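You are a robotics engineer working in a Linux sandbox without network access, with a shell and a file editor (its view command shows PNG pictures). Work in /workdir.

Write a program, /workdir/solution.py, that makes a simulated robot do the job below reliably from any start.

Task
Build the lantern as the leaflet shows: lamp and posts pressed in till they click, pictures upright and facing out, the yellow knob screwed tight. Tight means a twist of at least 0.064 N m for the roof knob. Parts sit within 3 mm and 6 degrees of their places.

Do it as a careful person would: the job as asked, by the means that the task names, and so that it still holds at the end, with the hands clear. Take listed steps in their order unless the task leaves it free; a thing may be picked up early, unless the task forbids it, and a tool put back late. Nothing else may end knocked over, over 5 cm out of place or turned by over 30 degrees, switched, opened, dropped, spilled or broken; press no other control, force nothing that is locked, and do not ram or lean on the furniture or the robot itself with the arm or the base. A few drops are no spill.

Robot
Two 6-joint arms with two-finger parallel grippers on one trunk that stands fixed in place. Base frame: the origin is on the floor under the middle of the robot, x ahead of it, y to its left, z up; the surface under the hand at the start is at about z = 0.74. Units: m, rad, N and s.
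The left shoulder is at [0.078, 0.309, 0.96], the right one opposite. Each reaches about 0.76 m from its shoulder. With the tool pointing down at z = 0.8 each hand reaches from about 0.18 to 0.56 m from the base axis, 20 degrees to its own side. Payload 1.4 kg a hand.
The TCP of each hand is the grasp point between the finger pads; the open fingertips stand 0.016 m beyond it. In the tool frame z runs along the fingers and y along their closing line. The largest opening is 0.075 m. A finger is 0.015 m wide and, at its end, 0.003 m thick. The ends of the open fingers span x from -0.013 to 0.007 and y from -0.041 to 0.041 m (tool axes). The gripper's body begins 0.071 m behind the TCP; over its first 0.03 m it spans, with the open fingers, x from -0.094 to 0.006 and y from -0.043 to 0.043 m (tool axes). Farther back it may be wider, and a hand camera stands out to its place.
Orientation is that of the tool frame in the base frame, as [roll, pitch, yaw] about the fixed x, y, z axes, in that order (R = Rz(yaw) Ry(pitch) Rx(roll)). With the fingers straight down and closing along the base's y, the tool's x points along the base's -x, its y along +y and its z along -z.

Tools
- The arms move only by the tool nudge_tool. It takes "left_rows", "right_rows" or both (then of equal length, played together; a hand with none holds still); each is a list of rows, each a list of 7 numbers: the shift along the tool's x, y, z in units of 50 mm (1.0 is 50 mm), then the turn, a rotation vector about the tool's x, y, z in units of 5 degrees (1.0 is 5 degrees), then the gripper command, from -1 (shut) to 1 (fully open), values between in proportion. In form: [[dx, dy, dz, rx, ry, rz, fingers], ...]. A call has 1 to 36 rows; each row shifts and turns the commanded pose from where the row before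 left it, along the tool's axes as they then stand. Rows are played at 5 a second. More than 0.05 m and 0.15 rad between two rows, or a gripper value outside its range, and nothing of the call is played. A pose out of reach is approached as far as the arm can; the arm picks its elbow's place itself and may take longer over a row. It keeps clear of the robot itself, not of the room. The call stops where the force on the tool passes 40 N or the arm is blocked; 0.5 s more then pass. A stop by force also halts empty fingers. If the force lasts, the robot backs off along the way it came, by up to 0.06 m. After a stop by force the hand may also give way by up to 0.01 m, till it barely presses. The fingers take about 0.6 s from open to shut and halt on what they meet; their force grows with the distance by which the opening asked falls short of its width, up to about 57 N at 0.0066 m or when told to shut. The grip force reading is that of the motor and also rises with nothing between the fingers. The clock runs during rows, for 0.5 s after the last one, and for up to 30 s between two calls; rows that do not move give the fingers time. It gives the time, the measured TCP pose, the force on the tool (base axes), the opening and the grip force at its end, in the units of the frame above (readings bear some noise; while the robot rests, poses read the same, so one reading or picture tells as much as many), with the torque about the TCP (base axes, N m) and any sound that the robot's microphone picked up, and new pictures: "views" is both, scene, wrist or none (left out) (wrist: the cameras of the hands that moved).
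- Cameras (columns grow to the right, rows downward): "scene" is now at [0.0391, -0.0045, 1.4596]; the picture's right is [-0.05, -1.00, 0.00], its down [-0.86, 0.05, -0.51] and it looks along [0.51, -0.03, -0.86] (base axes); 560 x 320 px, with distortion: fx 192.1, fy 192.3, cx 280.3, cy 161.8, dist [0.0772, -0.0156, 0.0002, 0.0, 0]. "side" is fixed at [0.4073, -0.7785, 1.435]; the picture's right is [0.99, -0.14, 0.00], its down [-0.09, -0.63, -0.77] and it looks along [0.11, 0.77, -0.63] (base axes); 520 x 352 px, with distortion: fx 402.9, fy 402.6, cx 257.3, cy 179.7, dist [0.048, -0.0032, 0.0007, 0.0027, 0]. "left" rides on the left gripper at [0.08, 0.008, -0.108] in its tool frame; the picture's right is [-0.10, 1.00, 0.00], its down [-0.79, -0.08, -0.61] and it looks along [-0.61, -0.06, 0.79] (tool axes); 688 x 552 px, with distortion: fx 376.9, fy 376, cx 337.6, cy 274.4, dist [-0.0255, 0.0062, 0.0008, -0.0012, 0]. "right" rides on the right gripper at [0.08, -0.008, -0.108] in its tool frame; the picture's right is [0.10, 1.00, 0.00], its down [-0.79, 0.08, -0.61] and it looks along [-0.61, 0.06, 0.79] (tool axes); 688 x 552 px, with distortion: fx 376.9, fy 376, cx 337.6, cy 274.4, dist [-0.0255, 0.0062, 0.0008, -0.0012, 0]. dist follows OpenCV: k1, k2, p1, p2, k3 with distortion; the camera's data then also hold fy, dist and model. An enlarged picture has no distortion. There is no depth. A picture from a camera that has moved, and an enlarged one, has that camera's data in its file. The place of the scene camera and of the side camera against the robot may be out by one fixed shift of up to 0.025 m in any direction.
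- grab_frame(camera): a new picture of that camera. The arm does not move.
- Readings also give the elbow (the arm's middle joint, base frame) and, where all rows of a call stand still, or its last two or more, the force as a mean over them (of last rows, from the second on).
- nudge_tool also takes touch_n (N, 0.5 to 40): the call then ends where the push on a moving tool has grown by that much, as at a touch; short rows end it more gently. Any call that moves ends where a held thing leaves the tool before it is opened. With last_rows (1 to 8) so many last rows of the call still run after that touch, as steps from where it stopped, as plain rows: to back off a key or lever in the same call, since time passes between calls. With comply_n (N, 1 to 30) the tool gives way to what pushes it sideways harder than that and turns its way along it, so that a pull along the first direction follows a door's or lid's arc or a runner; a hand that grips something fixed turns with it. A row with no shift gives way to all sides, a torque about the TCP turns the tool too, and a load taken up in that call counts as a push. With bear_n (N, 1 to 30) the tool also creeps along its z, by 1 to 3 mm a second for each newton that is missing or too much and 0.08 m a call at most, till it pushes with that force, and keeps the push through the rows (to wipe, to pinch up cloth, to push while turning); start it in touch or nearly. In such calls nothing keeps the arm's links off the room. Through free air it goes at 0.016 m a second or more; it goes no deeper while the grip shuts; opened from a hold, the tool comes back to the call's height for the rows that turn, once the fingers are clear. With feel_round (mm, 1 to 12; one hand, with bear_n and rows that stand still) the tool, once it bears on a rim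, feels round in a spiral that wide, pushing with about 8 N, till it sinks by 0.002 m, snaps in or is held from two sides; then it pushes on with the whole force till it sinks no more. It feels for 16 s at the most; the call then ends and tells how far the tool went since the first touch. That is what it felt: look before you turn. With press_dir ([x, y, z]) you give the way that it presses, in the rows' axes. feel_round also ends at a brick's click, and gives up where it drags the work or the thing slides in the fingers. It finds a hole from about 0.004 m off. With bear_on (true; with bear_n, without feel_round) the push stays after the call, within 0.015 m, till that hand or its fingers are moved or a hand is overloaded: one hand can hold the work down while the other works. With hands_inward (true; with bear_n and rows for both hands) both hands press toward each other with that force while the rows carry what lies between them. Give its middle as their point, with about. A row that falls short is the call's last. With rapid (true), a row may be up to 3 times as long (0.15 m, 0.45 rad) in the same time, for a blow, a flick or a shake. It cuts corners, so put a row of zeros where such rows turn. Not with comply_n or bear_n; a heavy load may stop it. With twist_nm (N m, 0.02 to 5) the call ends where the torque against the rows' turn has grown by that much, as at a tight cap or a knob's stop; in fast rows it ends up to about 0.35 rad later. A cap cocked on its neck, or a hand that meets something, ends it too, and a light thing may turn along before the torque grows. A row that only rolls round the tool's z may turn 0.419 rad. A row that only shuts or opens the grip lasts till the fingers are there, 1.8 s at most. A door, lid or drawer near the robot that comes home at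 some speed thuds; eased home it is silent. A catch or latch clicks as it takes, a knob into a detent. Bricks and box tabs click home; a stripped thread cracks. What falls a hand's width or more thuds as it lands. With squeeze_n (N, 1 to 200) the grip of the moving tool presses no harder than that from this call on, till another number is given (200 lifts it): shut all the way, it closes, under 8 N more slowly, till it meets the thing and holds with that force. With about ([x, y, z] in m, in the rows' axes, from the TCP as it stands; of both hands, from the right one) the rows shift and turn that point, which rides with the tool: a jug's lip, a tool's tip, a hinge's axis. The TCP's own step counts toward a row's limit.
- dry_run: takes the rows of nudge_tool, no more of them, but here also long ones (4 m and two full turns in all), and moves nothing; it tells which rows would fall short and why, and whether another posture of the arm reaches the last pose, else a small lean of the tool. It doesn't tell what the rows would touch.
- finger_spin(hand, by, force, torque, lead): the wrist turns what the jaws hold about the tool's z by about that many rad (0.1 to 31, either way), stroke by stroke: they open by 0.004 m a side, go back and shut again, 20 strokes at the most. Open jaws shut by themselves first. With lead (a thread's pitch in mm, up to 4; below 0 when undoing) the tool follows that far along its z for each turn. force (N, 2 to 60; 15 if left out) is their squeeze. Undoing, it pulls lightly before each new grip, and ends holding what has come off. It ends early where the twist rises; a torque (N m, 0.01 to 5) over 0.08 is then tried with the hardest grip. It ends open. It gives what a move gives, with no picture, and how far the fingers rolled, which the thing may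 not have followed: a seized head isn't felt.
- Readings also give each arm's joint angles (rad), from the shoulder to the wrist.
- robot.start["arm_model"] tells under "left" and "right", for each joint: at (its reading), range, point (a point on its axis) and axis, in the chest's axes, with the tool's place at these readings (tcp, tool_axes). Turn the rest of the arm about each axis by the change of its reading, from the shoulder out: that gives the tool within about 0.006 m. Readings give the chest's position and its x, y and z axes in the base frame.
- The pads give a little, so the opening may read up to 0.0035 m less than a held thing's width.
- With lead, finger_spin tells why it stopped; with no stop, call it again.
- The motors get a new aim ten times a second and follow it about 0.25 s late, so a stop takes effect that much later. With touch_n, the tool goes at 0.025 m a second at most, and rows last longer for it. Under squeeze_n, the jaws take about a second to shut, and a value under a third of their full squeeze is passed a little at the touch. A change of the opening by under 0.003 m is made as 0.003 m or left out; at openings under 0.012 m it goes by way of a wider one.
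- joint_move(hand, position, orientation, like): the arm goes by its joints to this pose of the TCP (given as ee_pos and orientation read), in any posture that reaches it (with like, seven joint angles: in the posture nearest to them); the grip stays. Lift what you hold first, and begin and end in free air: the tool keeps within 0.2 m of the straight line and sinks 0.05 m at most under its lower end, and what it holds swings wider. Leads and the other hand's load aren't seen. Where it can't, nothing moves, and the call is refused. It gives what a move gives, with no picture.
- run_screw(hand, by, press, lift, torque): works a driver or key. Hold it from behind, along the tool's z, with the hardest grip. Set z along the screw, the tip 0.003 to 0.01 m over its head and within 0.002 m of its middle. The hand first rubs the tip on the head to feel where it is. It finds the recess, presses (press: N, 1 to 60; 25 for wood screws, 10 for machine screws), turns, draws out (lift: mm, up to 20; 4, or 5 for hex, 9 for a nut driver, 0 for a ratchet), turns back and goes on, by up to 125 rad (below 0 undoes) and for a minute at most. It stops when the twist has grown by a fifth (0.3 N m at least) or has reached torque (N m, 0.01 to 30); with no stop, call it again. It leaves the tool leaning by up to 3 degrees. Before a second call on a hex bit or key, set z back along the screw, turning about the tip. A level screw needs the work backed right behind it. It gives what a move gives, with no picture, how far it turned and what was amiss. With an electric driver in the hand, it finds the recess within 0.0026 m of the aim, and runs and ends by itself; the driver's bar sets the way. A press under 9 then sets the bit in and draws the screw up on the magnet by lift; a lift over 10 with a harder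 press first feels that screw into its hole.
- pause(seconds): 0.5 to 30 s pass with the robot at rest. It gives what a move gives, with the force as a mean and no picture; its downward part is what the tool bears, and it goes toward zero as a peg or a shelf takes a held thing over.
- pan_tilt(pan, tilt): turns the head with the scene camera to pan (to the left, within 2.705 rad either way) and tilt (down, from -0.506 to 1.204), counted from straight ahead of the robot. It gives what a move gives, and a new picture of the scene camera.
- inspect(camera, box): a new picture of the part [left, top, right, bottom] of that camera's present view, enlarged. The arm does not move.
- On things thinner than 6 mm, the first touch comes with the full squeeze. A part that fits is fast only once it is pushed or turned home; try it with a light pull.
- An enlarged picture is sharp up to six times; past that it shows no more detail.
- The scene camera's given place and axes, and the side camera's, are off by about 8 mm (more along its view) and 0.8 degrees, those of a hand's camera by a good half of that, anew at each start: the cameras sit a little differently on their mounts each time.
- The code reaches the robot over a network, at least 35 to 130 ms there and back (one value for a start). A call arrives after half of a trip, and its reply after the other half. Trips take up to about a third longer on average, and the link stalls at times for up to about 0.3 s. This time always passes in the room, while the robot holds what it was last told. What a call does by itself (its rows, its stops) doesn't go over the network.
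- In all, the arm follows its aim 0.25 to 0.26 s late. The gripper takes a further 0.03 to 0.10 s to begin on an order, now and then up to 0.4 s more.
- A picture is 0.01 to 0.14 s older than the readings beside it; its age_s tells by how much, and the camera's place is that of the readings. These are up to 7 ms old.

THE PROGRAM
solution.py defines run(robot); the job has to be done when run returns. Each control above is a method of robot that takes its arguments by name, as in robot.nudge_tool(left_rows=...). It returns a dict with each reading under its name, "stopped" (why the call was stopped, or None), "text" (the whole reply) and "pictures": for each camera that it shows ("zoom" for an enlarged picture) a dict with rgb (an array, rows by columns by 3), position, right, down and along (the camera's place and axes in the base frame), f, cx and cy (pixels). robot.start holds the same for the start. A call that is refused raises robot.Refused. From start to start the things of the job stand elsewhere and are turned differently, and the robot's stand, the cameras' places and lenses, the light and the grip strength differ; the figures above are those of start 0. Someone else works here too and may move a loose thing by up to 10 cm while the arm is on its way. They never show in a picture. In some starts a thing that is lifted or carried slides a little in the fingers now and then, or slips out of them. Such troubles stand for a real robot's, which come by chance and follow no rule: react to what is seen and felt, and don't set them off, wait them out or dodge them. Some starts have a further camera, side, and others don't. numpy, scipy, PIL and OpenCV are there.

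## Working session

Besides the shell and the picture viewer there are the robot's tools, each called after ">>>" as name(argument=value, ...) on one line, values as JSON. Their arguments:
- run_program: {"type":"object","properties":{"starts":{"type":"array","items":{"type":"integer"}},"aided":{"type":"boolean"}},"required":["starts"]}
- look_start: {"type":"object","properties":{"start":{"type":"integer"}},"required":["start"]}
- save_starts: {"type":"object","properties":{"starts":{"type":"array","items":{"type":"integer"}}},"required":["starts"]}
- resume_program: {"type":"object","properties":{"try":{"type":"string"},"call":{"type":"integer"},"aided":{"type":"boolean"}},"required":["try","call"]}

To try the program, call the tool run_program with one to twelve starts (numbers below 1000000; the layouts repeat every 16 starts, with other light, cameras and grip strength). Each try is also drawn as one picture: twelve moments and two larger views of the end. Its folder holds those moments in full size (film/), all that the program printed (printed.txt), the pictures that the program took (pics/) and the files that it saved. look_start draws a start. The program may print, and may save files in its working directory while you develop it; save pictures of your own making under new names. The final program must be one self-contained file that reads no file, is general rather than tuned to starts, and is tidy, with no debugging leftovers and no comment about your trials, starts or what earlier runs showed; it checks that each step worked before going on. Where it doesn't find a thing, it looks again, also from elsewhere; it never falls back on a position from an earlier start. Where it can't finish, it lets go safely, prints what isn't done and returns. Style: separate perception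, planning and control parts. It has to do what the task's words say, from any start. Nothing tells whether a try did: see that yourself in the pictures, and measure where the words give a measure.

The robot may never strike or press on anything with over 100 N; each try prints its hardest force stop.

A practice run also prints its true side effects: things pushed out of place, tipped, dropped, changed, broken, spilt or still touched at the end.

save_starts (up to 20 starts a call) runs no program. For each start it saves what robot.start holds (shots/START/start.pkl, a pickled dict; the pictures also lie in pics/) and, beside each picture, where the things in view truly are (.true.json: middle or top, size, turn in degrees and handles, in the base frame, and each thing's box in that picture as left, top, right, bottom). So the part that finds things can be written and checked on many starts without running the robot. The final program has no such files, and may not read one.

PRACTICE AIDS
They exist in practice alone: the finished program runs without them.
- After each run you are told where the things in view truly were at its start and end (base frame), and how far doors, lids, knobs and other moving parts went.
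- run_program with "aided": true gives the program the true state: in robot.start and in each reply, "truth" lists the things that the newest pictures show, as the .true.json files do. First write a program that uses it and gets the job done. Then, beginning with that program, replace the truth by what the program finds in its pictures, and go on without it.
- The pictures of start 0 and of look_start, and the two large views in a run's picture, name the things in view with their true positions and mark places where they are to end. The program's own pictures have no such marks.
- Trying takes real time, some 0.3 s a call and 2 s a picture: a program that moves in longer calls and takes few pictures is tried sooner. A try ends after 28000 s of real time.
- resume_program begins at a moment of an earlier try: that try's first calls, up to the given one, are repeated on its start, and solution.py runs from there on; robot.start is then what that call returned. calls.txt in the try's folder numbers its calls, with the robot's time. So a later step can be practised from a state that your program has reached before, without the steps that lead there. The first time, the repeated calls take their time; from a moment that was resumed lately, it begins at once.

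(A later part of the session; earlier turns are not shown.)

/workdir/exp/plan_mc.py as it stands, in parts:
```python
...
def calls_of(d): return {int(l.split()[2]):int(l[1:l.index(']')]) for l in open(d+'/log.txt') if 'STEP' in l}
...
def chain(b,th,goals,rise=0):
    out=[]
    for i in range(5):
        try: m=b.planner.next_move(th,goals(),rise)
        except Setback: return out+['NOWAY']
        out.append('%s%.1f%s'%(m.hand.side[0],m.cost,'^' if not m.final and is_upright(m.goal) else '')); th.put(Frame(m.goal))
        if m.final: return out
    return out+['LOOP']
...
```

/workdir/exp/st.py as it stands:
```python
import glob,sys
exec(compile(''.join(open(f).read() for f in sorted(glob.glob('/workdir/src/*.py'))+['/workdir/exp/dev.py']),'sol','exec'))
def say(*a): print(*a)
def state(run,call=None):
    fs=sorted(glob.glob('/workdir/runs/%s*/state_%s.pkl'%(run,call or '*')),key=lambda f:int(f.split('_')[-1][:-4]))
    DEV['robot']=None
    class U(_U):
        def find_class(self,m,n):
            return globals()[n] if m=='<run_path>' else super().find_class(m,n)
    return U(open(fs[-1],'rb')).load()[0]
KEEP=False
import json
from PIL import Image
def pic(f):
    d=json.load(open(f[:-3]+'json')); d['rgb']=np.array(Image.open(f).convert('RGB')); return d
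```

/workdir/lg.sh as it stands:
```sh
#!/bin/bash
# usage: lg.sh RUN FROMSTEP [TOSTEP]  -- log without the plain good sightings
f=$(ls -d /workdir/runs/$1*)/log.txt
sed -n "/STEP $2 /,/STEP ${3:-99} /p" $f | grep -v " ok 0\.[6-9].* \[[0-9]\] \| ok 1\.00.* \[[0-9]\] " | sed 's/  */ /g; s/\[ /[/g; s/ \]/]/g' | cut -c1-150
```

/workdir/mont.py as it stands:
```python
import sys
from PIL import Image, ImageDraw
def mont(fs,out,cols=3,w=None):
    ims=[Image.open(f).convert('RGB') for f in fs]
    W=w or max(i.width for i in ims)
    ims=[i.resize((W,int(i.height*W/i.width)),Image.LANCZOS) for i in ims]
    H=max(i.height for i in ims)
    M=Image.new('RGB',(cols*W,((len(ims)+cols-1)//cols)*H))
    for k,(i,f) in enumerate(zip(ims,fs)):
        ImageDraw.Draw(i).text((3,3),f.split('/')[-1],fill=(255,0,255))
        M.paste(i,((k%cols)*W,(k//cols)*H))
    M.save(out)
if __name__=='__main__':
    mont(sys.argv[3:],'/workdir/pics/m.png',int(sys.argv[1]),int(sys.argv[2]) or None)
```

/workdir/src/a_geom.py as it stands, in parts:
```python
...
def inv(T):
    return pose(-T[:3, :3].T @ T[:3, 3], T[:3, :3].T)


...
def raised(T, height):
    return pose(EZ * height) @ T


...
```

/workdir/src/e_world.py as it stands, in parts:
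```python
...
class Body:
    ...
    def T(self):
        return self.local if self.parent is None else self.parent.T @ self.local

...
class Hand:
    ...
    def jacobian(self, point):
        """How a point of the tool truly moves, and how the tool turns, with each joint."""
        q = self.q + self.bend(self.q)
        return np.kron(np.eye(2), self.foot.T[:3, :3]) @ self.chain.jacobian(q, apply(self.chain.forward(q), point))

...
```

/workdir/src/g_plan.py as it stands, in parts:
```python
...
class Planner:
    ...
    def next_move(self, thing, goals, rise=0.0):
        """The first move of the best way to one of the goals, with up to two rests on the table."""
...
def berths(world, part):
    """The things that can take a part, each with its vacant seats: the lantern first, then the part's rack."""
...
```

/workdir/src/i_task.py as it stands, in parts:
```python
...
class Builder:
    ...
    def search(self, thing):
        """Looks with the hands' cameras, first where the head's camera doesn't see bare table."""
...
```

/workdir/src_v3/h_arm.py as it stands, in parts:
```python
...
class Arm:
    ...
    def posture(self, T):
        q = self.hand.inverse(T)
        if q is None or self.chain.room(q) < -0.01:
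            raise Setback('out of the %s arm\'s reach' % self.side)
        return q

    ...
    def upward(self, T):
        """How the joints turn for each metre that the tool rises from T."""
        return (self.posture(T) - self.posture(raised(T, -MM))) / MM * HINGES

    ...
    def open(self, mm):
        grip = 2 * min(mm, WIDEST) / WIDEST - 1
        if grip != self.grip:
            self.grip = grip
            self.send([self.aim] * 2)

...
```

```bash
cd /workdir && ./lg.sh 043_start109 13 14 | head -24;  ./lg.sh 043_start104 3 | grep -B8 -A16 -m1 SETBACK
```

```text
[407] STEP 13 the roof real 1160s
[411] PLAN roof from [275.9 -349.9 772.4] right w26 c=0.4 tilt -20 yaw -102 -> [279.6 -66.9 850.1] 0.1s
[416] settle [0.9] [-0.9 0.7 0.5] [0.1 -0.3 0.2]
[418] settle [0.7] [-0.7 0.3 0.2] [-0.1 0.1 -0.4]
[419] v225 right roof NOT SEEN 0.01/13 [] [2.1 -0.7 0.7] [0.4 1. 0.]
[421] closed 0.0 
[422] SETBACK the grip on the roof failed
[428] v226 find scene roof 1.00/259 [292.5 -440.5 770.3] yaw -10 tilt 0
[432] PLAN roof from [291.8 -439.3 772.6] right w26 c=0.6 tilt -20 yaw -100 -> [279.7 -67. 850.1] 0.1s
[435] settle [0.4] [1. 1.1 0.2] [0.7 -0.1 0.6]
[437] settle [0.4] [0.5 0.3 -0.5] [-0. 0. -0.]
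[440] closed 25.5 
[442] hold w 25.5 [0.2 -0.1 -0.1 0.2 -0.1 -0.2] [True]
[444] v235 right base NOT SEEN 0.00/0 [] [0. 0. -0.] [0. 0. 0.]
[445] watch [0.5 -1.8 24.3 -0.4 -0.5 -0.2] aside 2.0
[449] settle [1. 1.7 1. 0.7] [0.3 -0.6 0.5] [-0.2 -0.1 0.4]
[450] v239 right base NOT SEEN 0.00/0 [] [0. 0. 0.] [0. 0. 0.]
[451] watch [-0.5 -0.2 11.5 -0. 0.2 0.4] aside 0.9
[453] push 3 [-0.8 0.4 -2.9]
[454] v243 right base NOT SEEN 0.00/0 [] [0. 0. 0.] [0. 0. 0.]
[455] watch [-0.2 0. 1.3 0. 0.3 0.3] aside 0.5
[456] push 3 [-0.9 1.1 -0.6]
[457] push 5 [-0.4 -0. -0.6]
[461] v246 right base NOT SEEN 0.00/0 [] [-0. -0. -0.] [0. 0. 0.]
[141] hold w 25.4 [-0. -0.2 -0.1 -0.2 -0.2 -0.] [True]
[143] hold w 25.4 [-0. 0.1 -0. 0.1 0.1 0.] [True]
[144] settle [0.8] [1. 0.2 0.2] [-0. -0.2 -0.2]
[150] PLAN lamp from [327.4 -22.2 782.9] right w38 c=1.1 tilt -0 yaw -42 -> [280. -70. 766.] 0.8s
[154] settle [0.7] [-0.9 1.6 0.1] [-0.2 0.2 0.5]
[156] settle [0.2] [0.1 -0.2 -0.] [0.1 -0.3 0.1]
[159] closed 36.8 
[162] >> nudge_tool ['stopped in row 13 (right hand): the held thing left the tool; the commanded pose is now the measured one']
[163] SETBACK the right arm was stopped: stopped in row 13 (right hand): the held thing left t
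[170] v075 find scene base 0.95/258 [312.5 -29.4 763.] yaw 35 tilt 0
[173] PLAN lamp from [312.5 -29.2 783.3] right w38 c=0.9 tilt 0 yaw 125 -> [280. -70. 766.3] 0.8s
[179] settle [1.8 0.2] [0.2 -0.2 0.7] [0.5 0.2 0.1]
[182] settle [2.4 0.7] [0.2 0.6 0.9] [0. -0. 0.]
[185] closed 37.0 
[189] hold w 37.0 [-0. -0. 0. -0.1 0. -0.] [True]
[190] settle [0.8] [-0.7 0.1 0.1] [-0.1 0.1 -0.1]
[197] v086 scene roof NOT SEEN 0.00/0 [] [0. 0. 0.] [0. 0. 0.]
[198] v087 scene knob NOT SEEN 0.00/0 [] [0. 0. 0.] [0. 0. 0.]
[198] STEP 5 post 1 real 492s
[199] PLAN post from [478.9 145.8 797.8] left w16 c=0.3 tilt -20 yaw 0 -> [236.6 -27.7 765.9] 0.2s
[205] settle [1.4 0.9] [0.7 -0.5 -0.7] [0.2 -0. -0.2]
[207] settle [0.8] [0.4 -0.5 1.5] [-0.1 -0.1 -0.4]
[209] settle [0.6] [0.4 0.3 0.] [0. -0. -0.6]
[211] closed 15.2 
[213] hold w 15.2 [0.2 -0.1 -0.1 0.1 -0.1 -0.3] [True]
```

```bash
cd /workdir && sed -n '/STEP 12/,/STEP 13/p' runs/043_start106/log.txt | sed 's/  */ /g; s/\[ /[/g; s/ \]/]/g' | cut -c1-110 | head -60;  sed -n '/STEP 14/,$p' runs/043_start103/log.txt | grep "closed\|left True\|torque" | cut -c1-150; sed -n '/STEP 13/,/STEP 14/p' runs/043_start103/log.txt | grep "left True"
```

```text
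[405] STEP 12 panel 4 real 1196s
[406] v205 scene base ok 0.98/113 [3] [-1. -0.6 -0.3] [-0.1 -0.3 0.2]
[406] PLAN panel from [547.1 -234.5 789.1] right w3 c=1.1 tilt -10 yaw 89 -> [301.8 -49. 766.] 0.1s
[409] v206 right panel ok 1.00/124 [11] [4.7 -0.5 0.4] [0.4 -0.1 -0.1]
[411] settle [2.3 1.4] [1.2 -0.8 2.5] [-0.4 -0.4 -0.2]
[413] settle [0.7] [-0.7 -0. 1.6] [-0.3 -0.2 0.2]
[414] v207 right panel ok 0.87/149 [3] [-0.5 -0.6 -0.] [-0.1 -0.2 -0.]
[416] closed 2.0 
[418] v208 right panel ok 1.00/143 [18] [0.3 -1.6 -0.6] [0.5 0. -0.3]
[418] hold w 2.0 [2.1 -0.4 0.1 -0. -0.5 0.3] [True]
[420] v209 right panel ok 0.98/123 [20] [-1.1 -0.1 -0.3] [0.1 -0.5 -0.1]
[420] v210 right base ok 1.00/34 [0] [-0. 0. -0.] [-0.1 0. -0.]
[420] v211 right post ok 0.99/227 [2] [-0.6 0. 0.4] [0.2 -0.1 0.4]
[420] v212 right post ok 1.00/126 [1] [-0. -0.2 -0.] [0. 0.1 0.4]
[420] watch [0.9 0.8 108. 0.2 0. -0.2] aside 1.0
[426] settle [1. 1.4 2.3 2.2 2. 1.8] [0.9 1.5 4.5] [0.9 0.3 -0.3]
[427] v213 right panel ok 0.98/119 [7] [0. -0.1 -0.2] [0. -0.8 -0.1]
[427] v214 right base ok 1.00/26 [0] [0. 0.2 0.] [0. -0. 0.]
[427] v215 right post ok 0.96/243 [1] [-0.1 -0.1 -0.1] [0.1 0.1 0.3]
[427] v216 right post ok 1.00/132 [1] [-0. 0. -0.2] [-0. -0.1 0.4]
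[427] watch [0.9 1.5 99.5 0.9 0.1 -0.4] aside 1.7
[433] settle [2.5 1.6 2.5 2.2 3.2 2.5] [-2.3 -1. -3.9] [0.1 0.7 -0.4]
[434] v217 right panel ok 0.93/108 [7] [-0.6 0. -0.4] [-0. -0.4 0.1]
[434] v218 right base ok 1.00/34 [0] [0. -0.1 -0.] [-0.1 0. -0.1]
[434] v219 right post ok 0.95/254 [0] [-0.2 -0.2 0.2] [0. 0.1 0.1]
[434] v220 right post ok 1.00/90 [1] [0.1 -0. 0.] [0.1 0.1 0.3]
[434] watch [-2.2 -0.8 90.9 0.1 0.5 -0.3] aside 2.2
[440] settle [2. 1.5 2.6 2.1 3.2 2.3] [-2.2 -0.7 -2.3] [0.5 1.1 -0.8]
[441] v221 right panel ok 0.99/119 [8] [0.4 -0.1 -0.1] [-0. -0.9 -0.1]
[441] v222 right base ok 1.00/33 [0] [-0. -0.1 -0.] [-0.1 0. -0.1]
[441] v223 right post ok 0.93/256 [0] [-0.2 -0.1 0.1] [0. 0.1 0.1]
[441] v224 right post ok 1.00/93 [1] [-0. 0. -0.1] [0.1 0. 0.3]
[441] watch [-1.6 -0.5 92.6 0.5 0.4 -0.8] aside 1.6
[447] settle [3. 2.3 3. 1.9 1.8 2.7] [1.2 2.4 4.9] [1.3 0.2 -1.3]
[448] v225 right panel ok 0.99/120 [1] [-0.3 -0.1 -0.1] [-0. -0.1 -0.1]
[448] v226 right base ok 1.00/28 [0] [0.1 0.5 0.] [0.1 -0. -0.]
[448] v227 right post ok 1.00/260 [1] [-0.6 0.1 0.] [0. -0. 0.1]
[448] v228 right post ok 0.98/123 [1] [-0.1 0. -0.1] [-0. -0. 0.3]
[448] watch [1.4 2. 99.9 1.2 0.2 -1.3] aside 2.9
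[454] settle [2. 2.3 1.8 2. 1.8 2.6] [1.4 2.2 4.6] [0.9 0.1 -1.1]
[455] v229 right panel ok 0.99/117 [1] [-0. -0.1 -0.1] [-0. -0.2 -0.]
[455] v230 right base ok 1.00/26 [0] [-0.1 -0.5 -0.] [-0.2 0. -0.1]
[455] v231 right post ok 1.00/240 [0] [-0.2 -0.1 0.] [-0. 0.1 0.1]
[455] v232 right post ok 0.98/124 [1] [-0.1 -0.1 -0.1] [-0.1 -0. 0.3]
[455] watch [1.6 2.7 99.6 1. -0. -1.1] aside 3.4
[457] push 3 [-0.4 -0.2 0.3]
[458] push 5 [-0.1 -0.1 -0.3]
[459] v233 right panel ok 0.98/114 [0] [-0. -0.1 -0.] [-0.1 -0.1 -0.1]
[459] v234 right base NOT SEEN 1.00/22 [] [0. 0. 0.] [-0. -0. -0.]
[459] v235 right post ok 0.98/240 [0] [-0.5 0. -0.5] [-0. 0.2 0.2]
[459] v236 right post ok 1.00/130 [1] [-0. -0.2 -0.3] [-0. -0. 0.2]
[459] watch [1.7 2.7 99.1 1.6 -0.8 -1.1] aside 3.4
[462] v237 right panel ok 0.97/123 [0] [-0.1 -0. 0.] [0. -0.1 -0.]
[462] v238 right base ok 1.00/29 [0] [-0.1 -0.2 -0.] [-0.1 0. -0.2]
[462] v239 right post ok 0.99/243 [0] [0. -0.1 0.2] [0. 0. 0.1]
[462] v240 right post ok 0.98/127 [1] [-0. -0.1 -0.1] [0. 0.1 0.3]
[462] watch [0.7 0.8 106.4 1.3 -0.6 -1.3] aside 1.6
[468] settle [1.8 1.7 2.2 1.7 2.9 2.3] [-2.2 -0.7 -6.] [0.1 0.7 -1.]
[469] v241 right panel ok 0.97/106 [1] [-0.4 0. -0.2] [-0. 0.1 0.1]
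[469] v242 right base ok 1.00/42 [0] [-0. -0.1 -0.] [-0.1 0. -0.1]
[487]   closed 24.8 
[511]   closed 24.7 
[526]   left True False [-0.2 -0.1  8.1  0.   0.1 -0. ]
[541]   closed 25.3 [ 0.  0. 62.]
[547]   closed 25.2 [ 0.   0.  61.5]
[555]   closed 24.9 [ 0.   0.  60.9]
[563]   closed 24.5 [ 0.   0.1 60.3]
[571]   closed 24.4 [ 0.   0.1 59.6]
[579]   closed 24.7 [ 0.   0.1 58.9]
[587]   closed 25.0 [ 0.   0.  58.3]
[595]   closed 25.1 [ 0.1  0.1 57.7]
[603]   closed 25.1 [ 0.  0. 57.]
[611]   closed 25.2 [ 0.1  0.  56.3]
[619]   closed 25.1 [ 0.   0.1 55.7]
[620]     >> nudge_tool ['stopped in row 33 (right hand): the torque grew by the amount asked; the commanded pose is now the measured one']
[621]   SETBACK the right arm was stopped: stopped in row 33 (right hand): the torque grew by th
[622]   closed 24.9 [ 0.   0.1 55.7]
[473]   left True False [ 0.  -0.1  0.1 -0.2  0.1 -0.1]
```

```bash
cd /workdir && sed -n '620,640p' runs/043_start103/calls.txt | cut -c1-160; cat > /tmp/f.py <<'EOF'
exec(open('/workdir/exp/plan_mc.py').read().split("def jog")[0])
for run in ('043_start106','043_start103','043_start101'):
  c=calls_of('/workdir/runs/'+run)
  for k in (5,9,12,13,14):
    b=state(run,c[k]); a=b.arms[b.world.hands['right']]
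    print(run,k,(a.friction.values.T*1e3).round().tolist())
print(a.chain.range)
b=state('043_start106',calls_of('/workdir/runs/043_start106')[12]); w=b.world
p=[p for p in w.panels if not p.fitted][0]; tg,seats=berths(w,p)[0]
m=b.planner.next_move(p,[tg.T@s for s in seats],0.092); tool=raised(m.goal,0.095)@inv(p.T)@m.grasp.tool
a=b.arms[m.hand]; q=a.posture(tool); np.set_printoptions(precision=3); print(q,a.upward(tool)*0.01); print(a.chain.jacobian(q))
EOF
python /tmp/f.py; tail -5 exp/dev.py | cut -c1-200; sed -n '120,200p' exp/dev.py
```

```text
620 1395.1 s nudge_tool
621 1395.9 s joint_move
622 1396.8 s nudge_tool
623 1398.2 s nudge_tool
624 1399.6 s nudge_tool
625 1400.9 s nudge_tool
626 1402.3 s nudge_tool
627 1403.6 s nudge_tool
628 1405.0 s nudge_tool
629 1406.3 s nudge_tool
630 1407.7 s nudge_tool
631 1409.1 s nudge_tool
632 1410.4 s nudge_tool
633 1411.8 s nudge_tool
634 1413.2 s nudge_tool
635 1414.5 s nudge_tool
636 1415.7 s nudge_tool
637 1417.4 s nudge_tool
638 1419.8 s nudge_tool
639 1425.4 s nudge_tool
043_start106 5 [[1.0, -4.0, -3.0, 7.0, -2.0, -5.0], [4.0, 16.0, 8.0, 9.0, 8.0, 4.0]]
043_start106 9 [[6.0, 3.0, -4.0, 3.0, 0.0, 0.0], [4.0, 15.0, 8.0, 9.0, 8.0, 3.0]]
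043_start106 12 [[-2.0, -5.0, -3.0, 1.0, -5.0, -3.0], [4.0, 15.0, 8.0, 9.0, 9.0, 5.0]]
043_start106 13 [[0.0, -5.0, 3.0, -4.0, -1.0, 2.0], [3.0, 16.0, 8.0, 10.0, 8.0, 5.0]]
043_start106 14 [[2.0, -3.0, 0.0, 5.0, -2.0, -3.0], [5.0, 14.0, 8.0, 9.0, 7.0, 5.0]]
043_start103 5 [[1.0, -5.0, -0.0, -1.0, -2.0, -4.0], [6.0, 15.0, 8.0, 9.0, 7.0, 5.0]]
043_start103 9 [[-2.0, 3.0, 6.0, -1.0, -0.0, -1.0], [6.0, 15.0, 7.0, 9.0, 6.0, 5.0]]
043_start103 12 [[-3.0, -3.0, 1.0, -3.0, -2.0, -7.0], [4.0, 13.0, 10.0, 11.0, 6.0, 5.0]]
043_start103 13 [[-6.0, -9.0, 1.0, -2.0, -5.0, -2.0], [2.0, 14.0, 9.0, 10.0, 7.0, 5.0]]
043_start103 14 [[-8.0, -7.0, 3.0, -1.0, -3.0, -2.0], [2.0, 13.0, 9.0, 10.0, 7.0, 5.0]]
043_start101 5 [[0.0, -6.0, 3.0, -6.0, -2.0, -3.0], [5.0, 18.0, 7.0, 12.0, 8.0, 8.0]]
043_start101 9 [[-0.0, 5.0, 5.0, -3.0, -10.0, -4.0], [5.0, 17.0, 6.0, 13.0, 8.0, 8.0]]
043_start101 12 [[1.0, -5.0, 3.0, -5.0, -2.0, -6.0], [5.0, 15.0, 8.0, 12.0, 7.0, 6.0]]
043_start101 13 [[-0.0, -5.0, 1.0, -2.0, -1.0, -6.0], [5.0, 17.0, 8.0, 12.0, 7.0, 7.0]]
043_start101 14 [[-0.0, -4.0, 6.0, -4.0, -2.0, -6.0], [5.0, 13.0, 10.0, 13.0, 8.0, 7.0]]
[[-2.6  3. ]
 [-1.5  2.1]
 [ 0.   3.1]
 [-1.5  1.5]
 [ 0.   3.1]
 [-2.1  2.1]]
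[0.798 0.289 1.626 1.034 1.695 0.768] [-0.    -0.004 -0.035  0.039 -0.    -0.   ]
[[-0.266 -0.012 -0.189 -0.171  0.122 -0.001]
 [ 0.246 -0.012 -0.194 -0.175 -0.117  0.044]
 [ 0.    -0.342 -0.266 -0.016 -0.01   0.002]
 [ 0.    -0.716 -0.716 -0.716 -0.685  0.221]
 [ 0.     0.698  0.698  0.698 -0.703  0.05 ]
 [ 1.     0.     0.     0.    -0.192 -0.974]]
        if 'truth' in robot.start and b.world.known(): truth(b)
    except Exception: traceback.print_exc(file=__import__('sys').stdout)
    print('END real %.0fs cpu %.0fs' % (time.time() - DEV['t0'], time.process_time()))
    pickle.dump(DEV.get('fits'), open('fits.pkl', 'wb'))
    for k, v in DEV.get('shots', {}).items(): open('s%03d.bin' % k, 'wb').write(v)
                if odd or r['stopped']: say('    >>', name, [l[:150] for l in odd])
            return r
        return call
def truth(b, *names):
    r = DEV['robot'].grab_frame(camera='scene'); DEV['calls'] += 1
    for t in r.get('truth', {}).get('things', []) if isinstance(r.get('truth'), dict) else r.get('truth', []):
        if not names or any(n in t['name'] for n in names):
            near = min(b.world.known(), key=lambda th: norm(th.middle - t['centre']) + (th.kind.name != t['name'].split()[-1]))
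            say('    TRUTH', t['name'], np.array(t['centre']) / MM, t.get('yaw'), t.get('tilt'), 'mine off', (near.middle - t['centre']) / MM, '%.1f' % (yaw_of(near.T) / DEG))
class _P(pickle.Pickler):
    def persistent_id(self, o):
        if isinstance(o, Spy): return 'Spy'
        if isinstance(o, Kind): return next(k for k, v in globals().items() if v is o)
        if isinstance(o, type) and globals().get(o.__name__) is o and o.__module__ == Spy.__module__: return o.__name__
class _U(pickle.Unpickler):
    def persistent_load(self, k): return Spy(DEV['robot']) if k == 'Spy' else globals()[k]
def checkpoint(b, index):
    for v in b.eyes.lenses.values(): v.blurs = {}; v.rgb = v.rgb[:2, :2]
    _P(open('state_%d.pkl' % DEV['calls'], 'wb')).dump((b, index, DEV['calls']))
def run(robot):
    first = 0
    if RESUME:
        DEV['robot'] = robot; b, first, DEV['calls'] = _U(open(RESUME, 'rb')).load()
    else: b = Builder(Spy(robot))
    try:
        for i, (name, step) in [(i, s) for i, s in enumerate(b.steps(), 1) if first <= i < LAST]:
            say('STEP', i, name, 'real %.0fs' % (time.time() - DEV['t0']))
            if i > 1: checkpoint(b, i)
            if hasattr(b, 'attempt'):
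                if not b.attempt(step): say('GAVE UP', name); print('GAVE UP', name); break
            else: step()
        else: say("ALL DONE"); checkpoint(b, LAST)
        if 'extra' in globals(): extra(b)
        elif LAST == 99: b.attempt(b.stand_clear)
        if 'truth' in robot.start and b.world.known(): truth(b)
    except Exception: traceback.print_exc(file=__import__('sys').stdout)
    print('END real %.0fs cpu %.0fs' % (time.time() - DEV['t0'], time.process_time()))
    pickle.dump(DEV.get('fits'), open('fits.pkl', 'wb'))
    for k, v in DEV.get('shots', {}).items(): open('s%03d.bin' % k, 'wb').write(v)
```

```bash
cd /workdir && python mont.py 3 560 runs/043_start106/v20[789]* runs/043_start106/v213* runs/043_start106/v217* runs/043_start106/v27[4]*
```

```text
(no output)
```

View /workdir/pics/m.png

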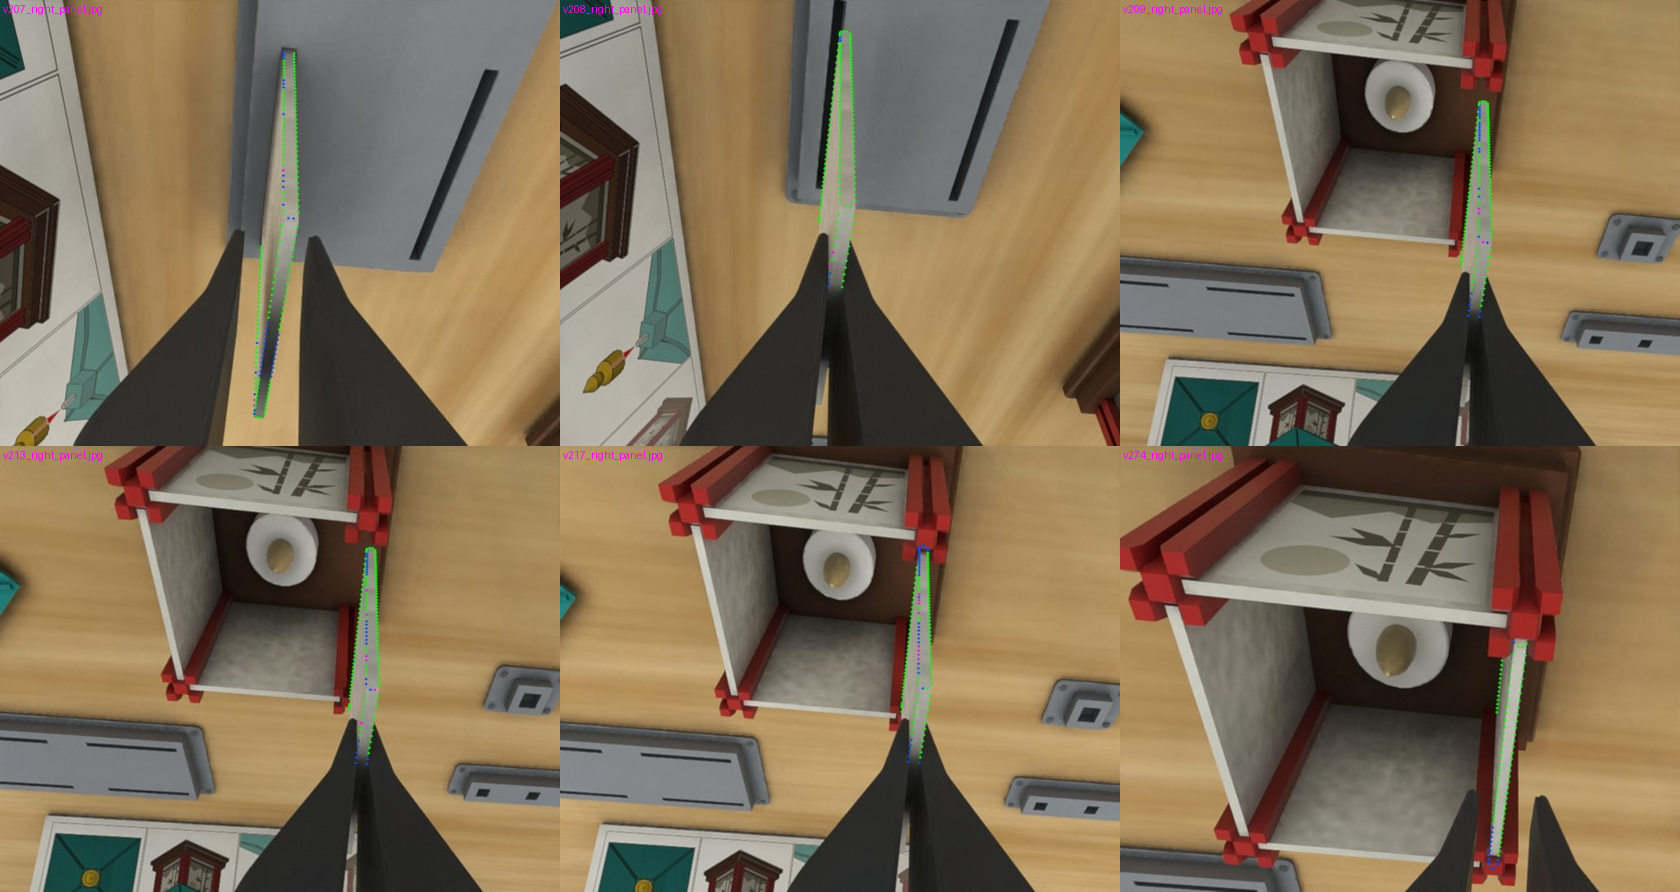

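```bash
cd /workdir && cat > /tmp/g.py <<'EOF'
import glob,re,numpy as np
for f in sorted(glob.glob('/workdir/runs/03[6-9]*/log.txt')+glob.glob('/workdir/runs/04*/log.txt')):
    what=''; out=[]; first=False; touched=False
    for l in open(f):
        if 'PLAN' in l: what=l.split()[2]+re.search(r'tilt (\S+)',l)[1]; touched=False; k=0
        if 'push' in l: touched=True
        if ' hold w' in l:
            d=np.array(re.search(r'\[([-\d. ]+)\] \[[TFN]',l)[1].split(),float); k+=1
            if (abs(d[:3]).max()>1.5) and not touched: out.append('%s#%d %s'%(what,k,d.round(1).tolist()))
        if 'SETBACK' in l and ('left the tool' in l or 'left t' in l or 'all the way' in l): out.append('SB '+what+l.split('SETBACK')[1][-16:-1])
    if out: print(f.split('/')[3],'; '.join(out))
EOF
python /tmp/g.py
```

```text
037_start11 SB lamp-0d thing left th; panel-10#2 [1.9, -0.4, 0.8, 0.1, -0.4, 0.5]; panel-10#2 [2.3, -0.5, 0.7, 0.1, -0.6, 0.5]; SB panel-10ll the way down
037_start17 panel-10#2 [3.0, -0.3, 1.1, -0.1, -1.0, 0.2]; panel-10#2 [3.8, -0.4, 1.4, -0.2, -1.2, 0.1]; SB panel-10ll the way down; knob0#2 [1.7, -0.0, -0.2, -0.1, -4.0, -0.0]
038_start11 SB lamp-0d thing left th
038_start14 lamp35#2 [-2.2, -0.9, 2.7, -0.1, 0.3, -0.3]
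038_start15 SB lamp-0d thing left th
038_start8 SB roof-20d thing left th
038_start9 roof-20#2 [1.6, -0.1, 4.0, -0.4, -0.3, 0.1]
039_start16 post-30#2 [1.2, 0.0, 1.8, 0.2, -0.3, 0.2]; panel-10#2 [2.4, -0.5, 1.2, -0.2, -0.5, 0.2]; panel-20#1 [1.6, 0.1, -0.0, 0.2, 1.7, -0.8]; panel-20#2 [1.9, -0.5, 1.0, -0.1, -3.2, 0.6]
039_start20 post-20#2 [1.1, 0.0, 2.0, 0.0, 0.3, 0.4]
039_start22 roof-20#2 [0.9, -0.1, 2.2, -0.1, -0.3, -0.0]; post-30#2 [2.1, -0.0, 3.0, -0.1, -0.0, 0.0]
039_start24 panel-10#2 [4.8, -0.2, 5.1, -0.5, -1.2, -0.7]; panel-10#3 [-0.8, -0.1, 1.7, 0.2, 0.4, 0.5]; roof0#2 [1.3, -0.5, 4.9, -0.4, 2.5, 0.1]
039_start31 post-20#1 [1.7, -0.6, 0.9, 1.1, 0.4, 3.5]; post-20#2 [0.7, -0.1, 2.2, 0.0, 0.1, 0.2]; panel-10#2 [2.9, -0.4, 1.3, -0.1, -0.7, 0.1]; panel-20#2 [2.9, -0.3, 1.6, -0.2, -2.4, 0.3]; SB roof-20ld thing left t
040_start35 post-20#2 [0.8, -0.0, 2.0, -0.4, -0.1, 0.2]
040_start41 panel-10#2 [3.3, -0.7, 1.9, 0.2, -1.3, 0.7]; panel-10#2 [3.0, -0.4, 1.6, -0.1, -0.5, 0.1]; SB panel-10ll the way down; knob-35#1 [-0.8, -0.3, 1.8, -1.5, 1.3, -1.8]
040_start43 panel-10#2 [3.3, -0.7, 1.5, -0.3, -0.7, 0.2]; SB panel-10ll the way down; panel-10#2 [1.9, -0.4, 1.3, -0.5, -1.5, 0.1]; SB panel-10ll the way down
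040_start47 post-20#2 [1.2, -0.0, 1.6, 0.0, -0.2, 0.0]
042_start49 roof-20#2 [2.4, -0.0, 5.9, -0.0, -0.8, 0.4]; post-20#2 [1.1, 0.1, 1.7, 0.3, -0.3, 0.2]; panel-10#1 [2.2, -0.0, 0.0, -0.1, -0.8, -0.1]
042_start59 post-20#2 [0.4, 0.1, 2.3, 0.2, -0.2, -0.3]; roof-20#1 [2.3, 0.0, 6.6, 0.0, -0.8, 0.0]; roof-20#2 [1.2, -0.1, 3.6, 0.0, -0.1, -0.0]
043_start102 panel-10#2 [1.8, -0.4, 0.9, -0.1, -0.5, 0.2]
043_start104 SB lamp-0ld thing left t
043_start106 post-20#2 [1.0, 0.0, 1.7, -0.0, -0.1, 0.1]; post-20#2 [1.3, 0.0, 2.5, -0.2, -0.0, 0.2]; panel-10#2 [3.0, -0.6, 1.4, -0.1, -0.6, 0.5]; SB panel-10ll the way down; panel-10#1 [2.1, -0.4, 0.1, -0.0, -0.5, 0.3]; SB panel-10ll the way down; SB panel9ll the way down; SB panel8ll the way down
043_start111 panel-10#1 [5.3, 0.3, -0.0, -0.2, -2.5, -0.5]
```

```bash
cd /workdir && cat > /tmp/g2.py <<'EOF'
import glob,re,numpy as np
for f in sorted(glob.glob('/workdir/runs/04[03]*/log.txt')):
    out=[]; cur=None
    for l in open(f):
        if 'PLAN panel' in l: cur=[]; held=False
        if cur is None: continue
        if 'closed' in l: held=True
        if 'push' in l and held: held=False
        m=re.search(r'panel ok \S+ \[(\d+)',l)
        if m and held: cur.append(m[1])
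        if ' watch' in l: h=float(re.search(r'watch \[(.*)\]',l)[1].split()[2])
        if ' push' in l: h+=float(re.search(r'\d \[(.*)\]',l)[1].split()[2])
        if 'left True' in l or 'left False' in l: out.append(','.join(cur[:5])+'>%.1f'%h); cur=None
    print(f.split('/')[3],' | '.join(out))
EOF
python /tmp/g2.py
```

```text
040_start33 0,0,0,0>-0.1 | 0,0,0>-0.5 | 0,12,3>-0.2 | 0,13,2>-0.5
040_start35 0,0,0>-0.2 | 0,0,0>-0.4 | 0,1,0>-0.8 | 1,0,0>-0.8
040_start37 0,0,0>-0.2 | 0,0,0>-0.2 | 0,0,0>-0.4 | 0,1,0>-0.8
040_start38 0,0,0>-0.1 | 0,1,0>0.1 | 3,1,0>-0.7 | 0,1,0>-0.5
040_start39 
040_start40 0,0,0>-0.3 | 0,0,0>-0.4 | 0,0,1>0.1 | 0,0,0>-0.8
040_start41 0,0,0>-0.5 | 0,21,189,1>4.2 | 0,0,0>0.2 | 0,147,27>6.0 | >5.8
040_start43 0,0,0>0.2 | 0,1,0,0>-0.5 | 0,124,1,0>4.1 | >3.8 | 2,53,1>3.8 | >3.1
040_start44 0,2,1>-0.1 | 1,1,1>-0.4 | 0,1,0>-0.2 | 2,1,1>-0.6
040_start45 0,0,0>-0.3 | 1,0,0>0.4 | 0,1,0>-0.5 | 0,1,1>-0.5
040_start46 0,0,0>-0.1 | 0,0,0>-0.2 | 0,0,0>-0.8 | 0,0,0,0>-0.9
040_start47 0,0,0>0.0 | 0,0,0>-0.2 | 0,0,0>-0.7 | 0,0,0>-0.9
043_start100 0,1,1>-0.1 | 0,0,0>-0.4 | 0,1,1>-0.6 | 0,0,0,0>-0.0
043_start101 1,0,0>-0.6 | 0,0,0>-0.7 | 0,0,0,0>-0.2 | 0,0,0>-0.6
043_start102 1,68,0>2.3 | 0,0,0>-0.4 | 2,9,1>-0.7 | 0,0,0>-0.6
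043_start103 0,0,0>-0.1 | 0,2,0,0>-0.4 | 0,0,0>-0.5 | 4,1,0,0>-0.5
043_start104 0,0,0>0.0 | 1,0,11,2>0.1 | 0,1,0>-0.0 | 0,3,3>-0.3
043_start105 3,4,0>-0.1 | 1,0,0,0>0.1 | 0,0,0>-0.5 | 1,8,1>-0.4
043_start106 0,154,1,0>3.8 | >2.9 | 0,0,0>-0.3 | 0,4,1>-0.6 | 18,20,7,7,8>6.4 | >5.2 | >4.3 | >4.1
043_start107 0,0,0,0,0>0.1 | 1,0,0>-0.2 | 0,0,0>-0.5 | 0,0,0>-0.3
043_start108 0,0,1>-0.6 | 2,3,1>-0.3 | 0,0,0>0.1 | 1,0,0>0.1
043_start109 0,0,0>-0.6 | 0,0,0>-0.3 | 0,0,0>-0.3 | 0,0,0>-0.5
043_start110 0,0,0>0.5 | 0,1,1>-0.4 | 0,0,0>-0.5 | 0,0,0>-0.9
043_start111 0,0,0>-0.4 | 0,0,0>-0.2 | 0,0,0>-0.3 | 30,2,0>-0.5
```

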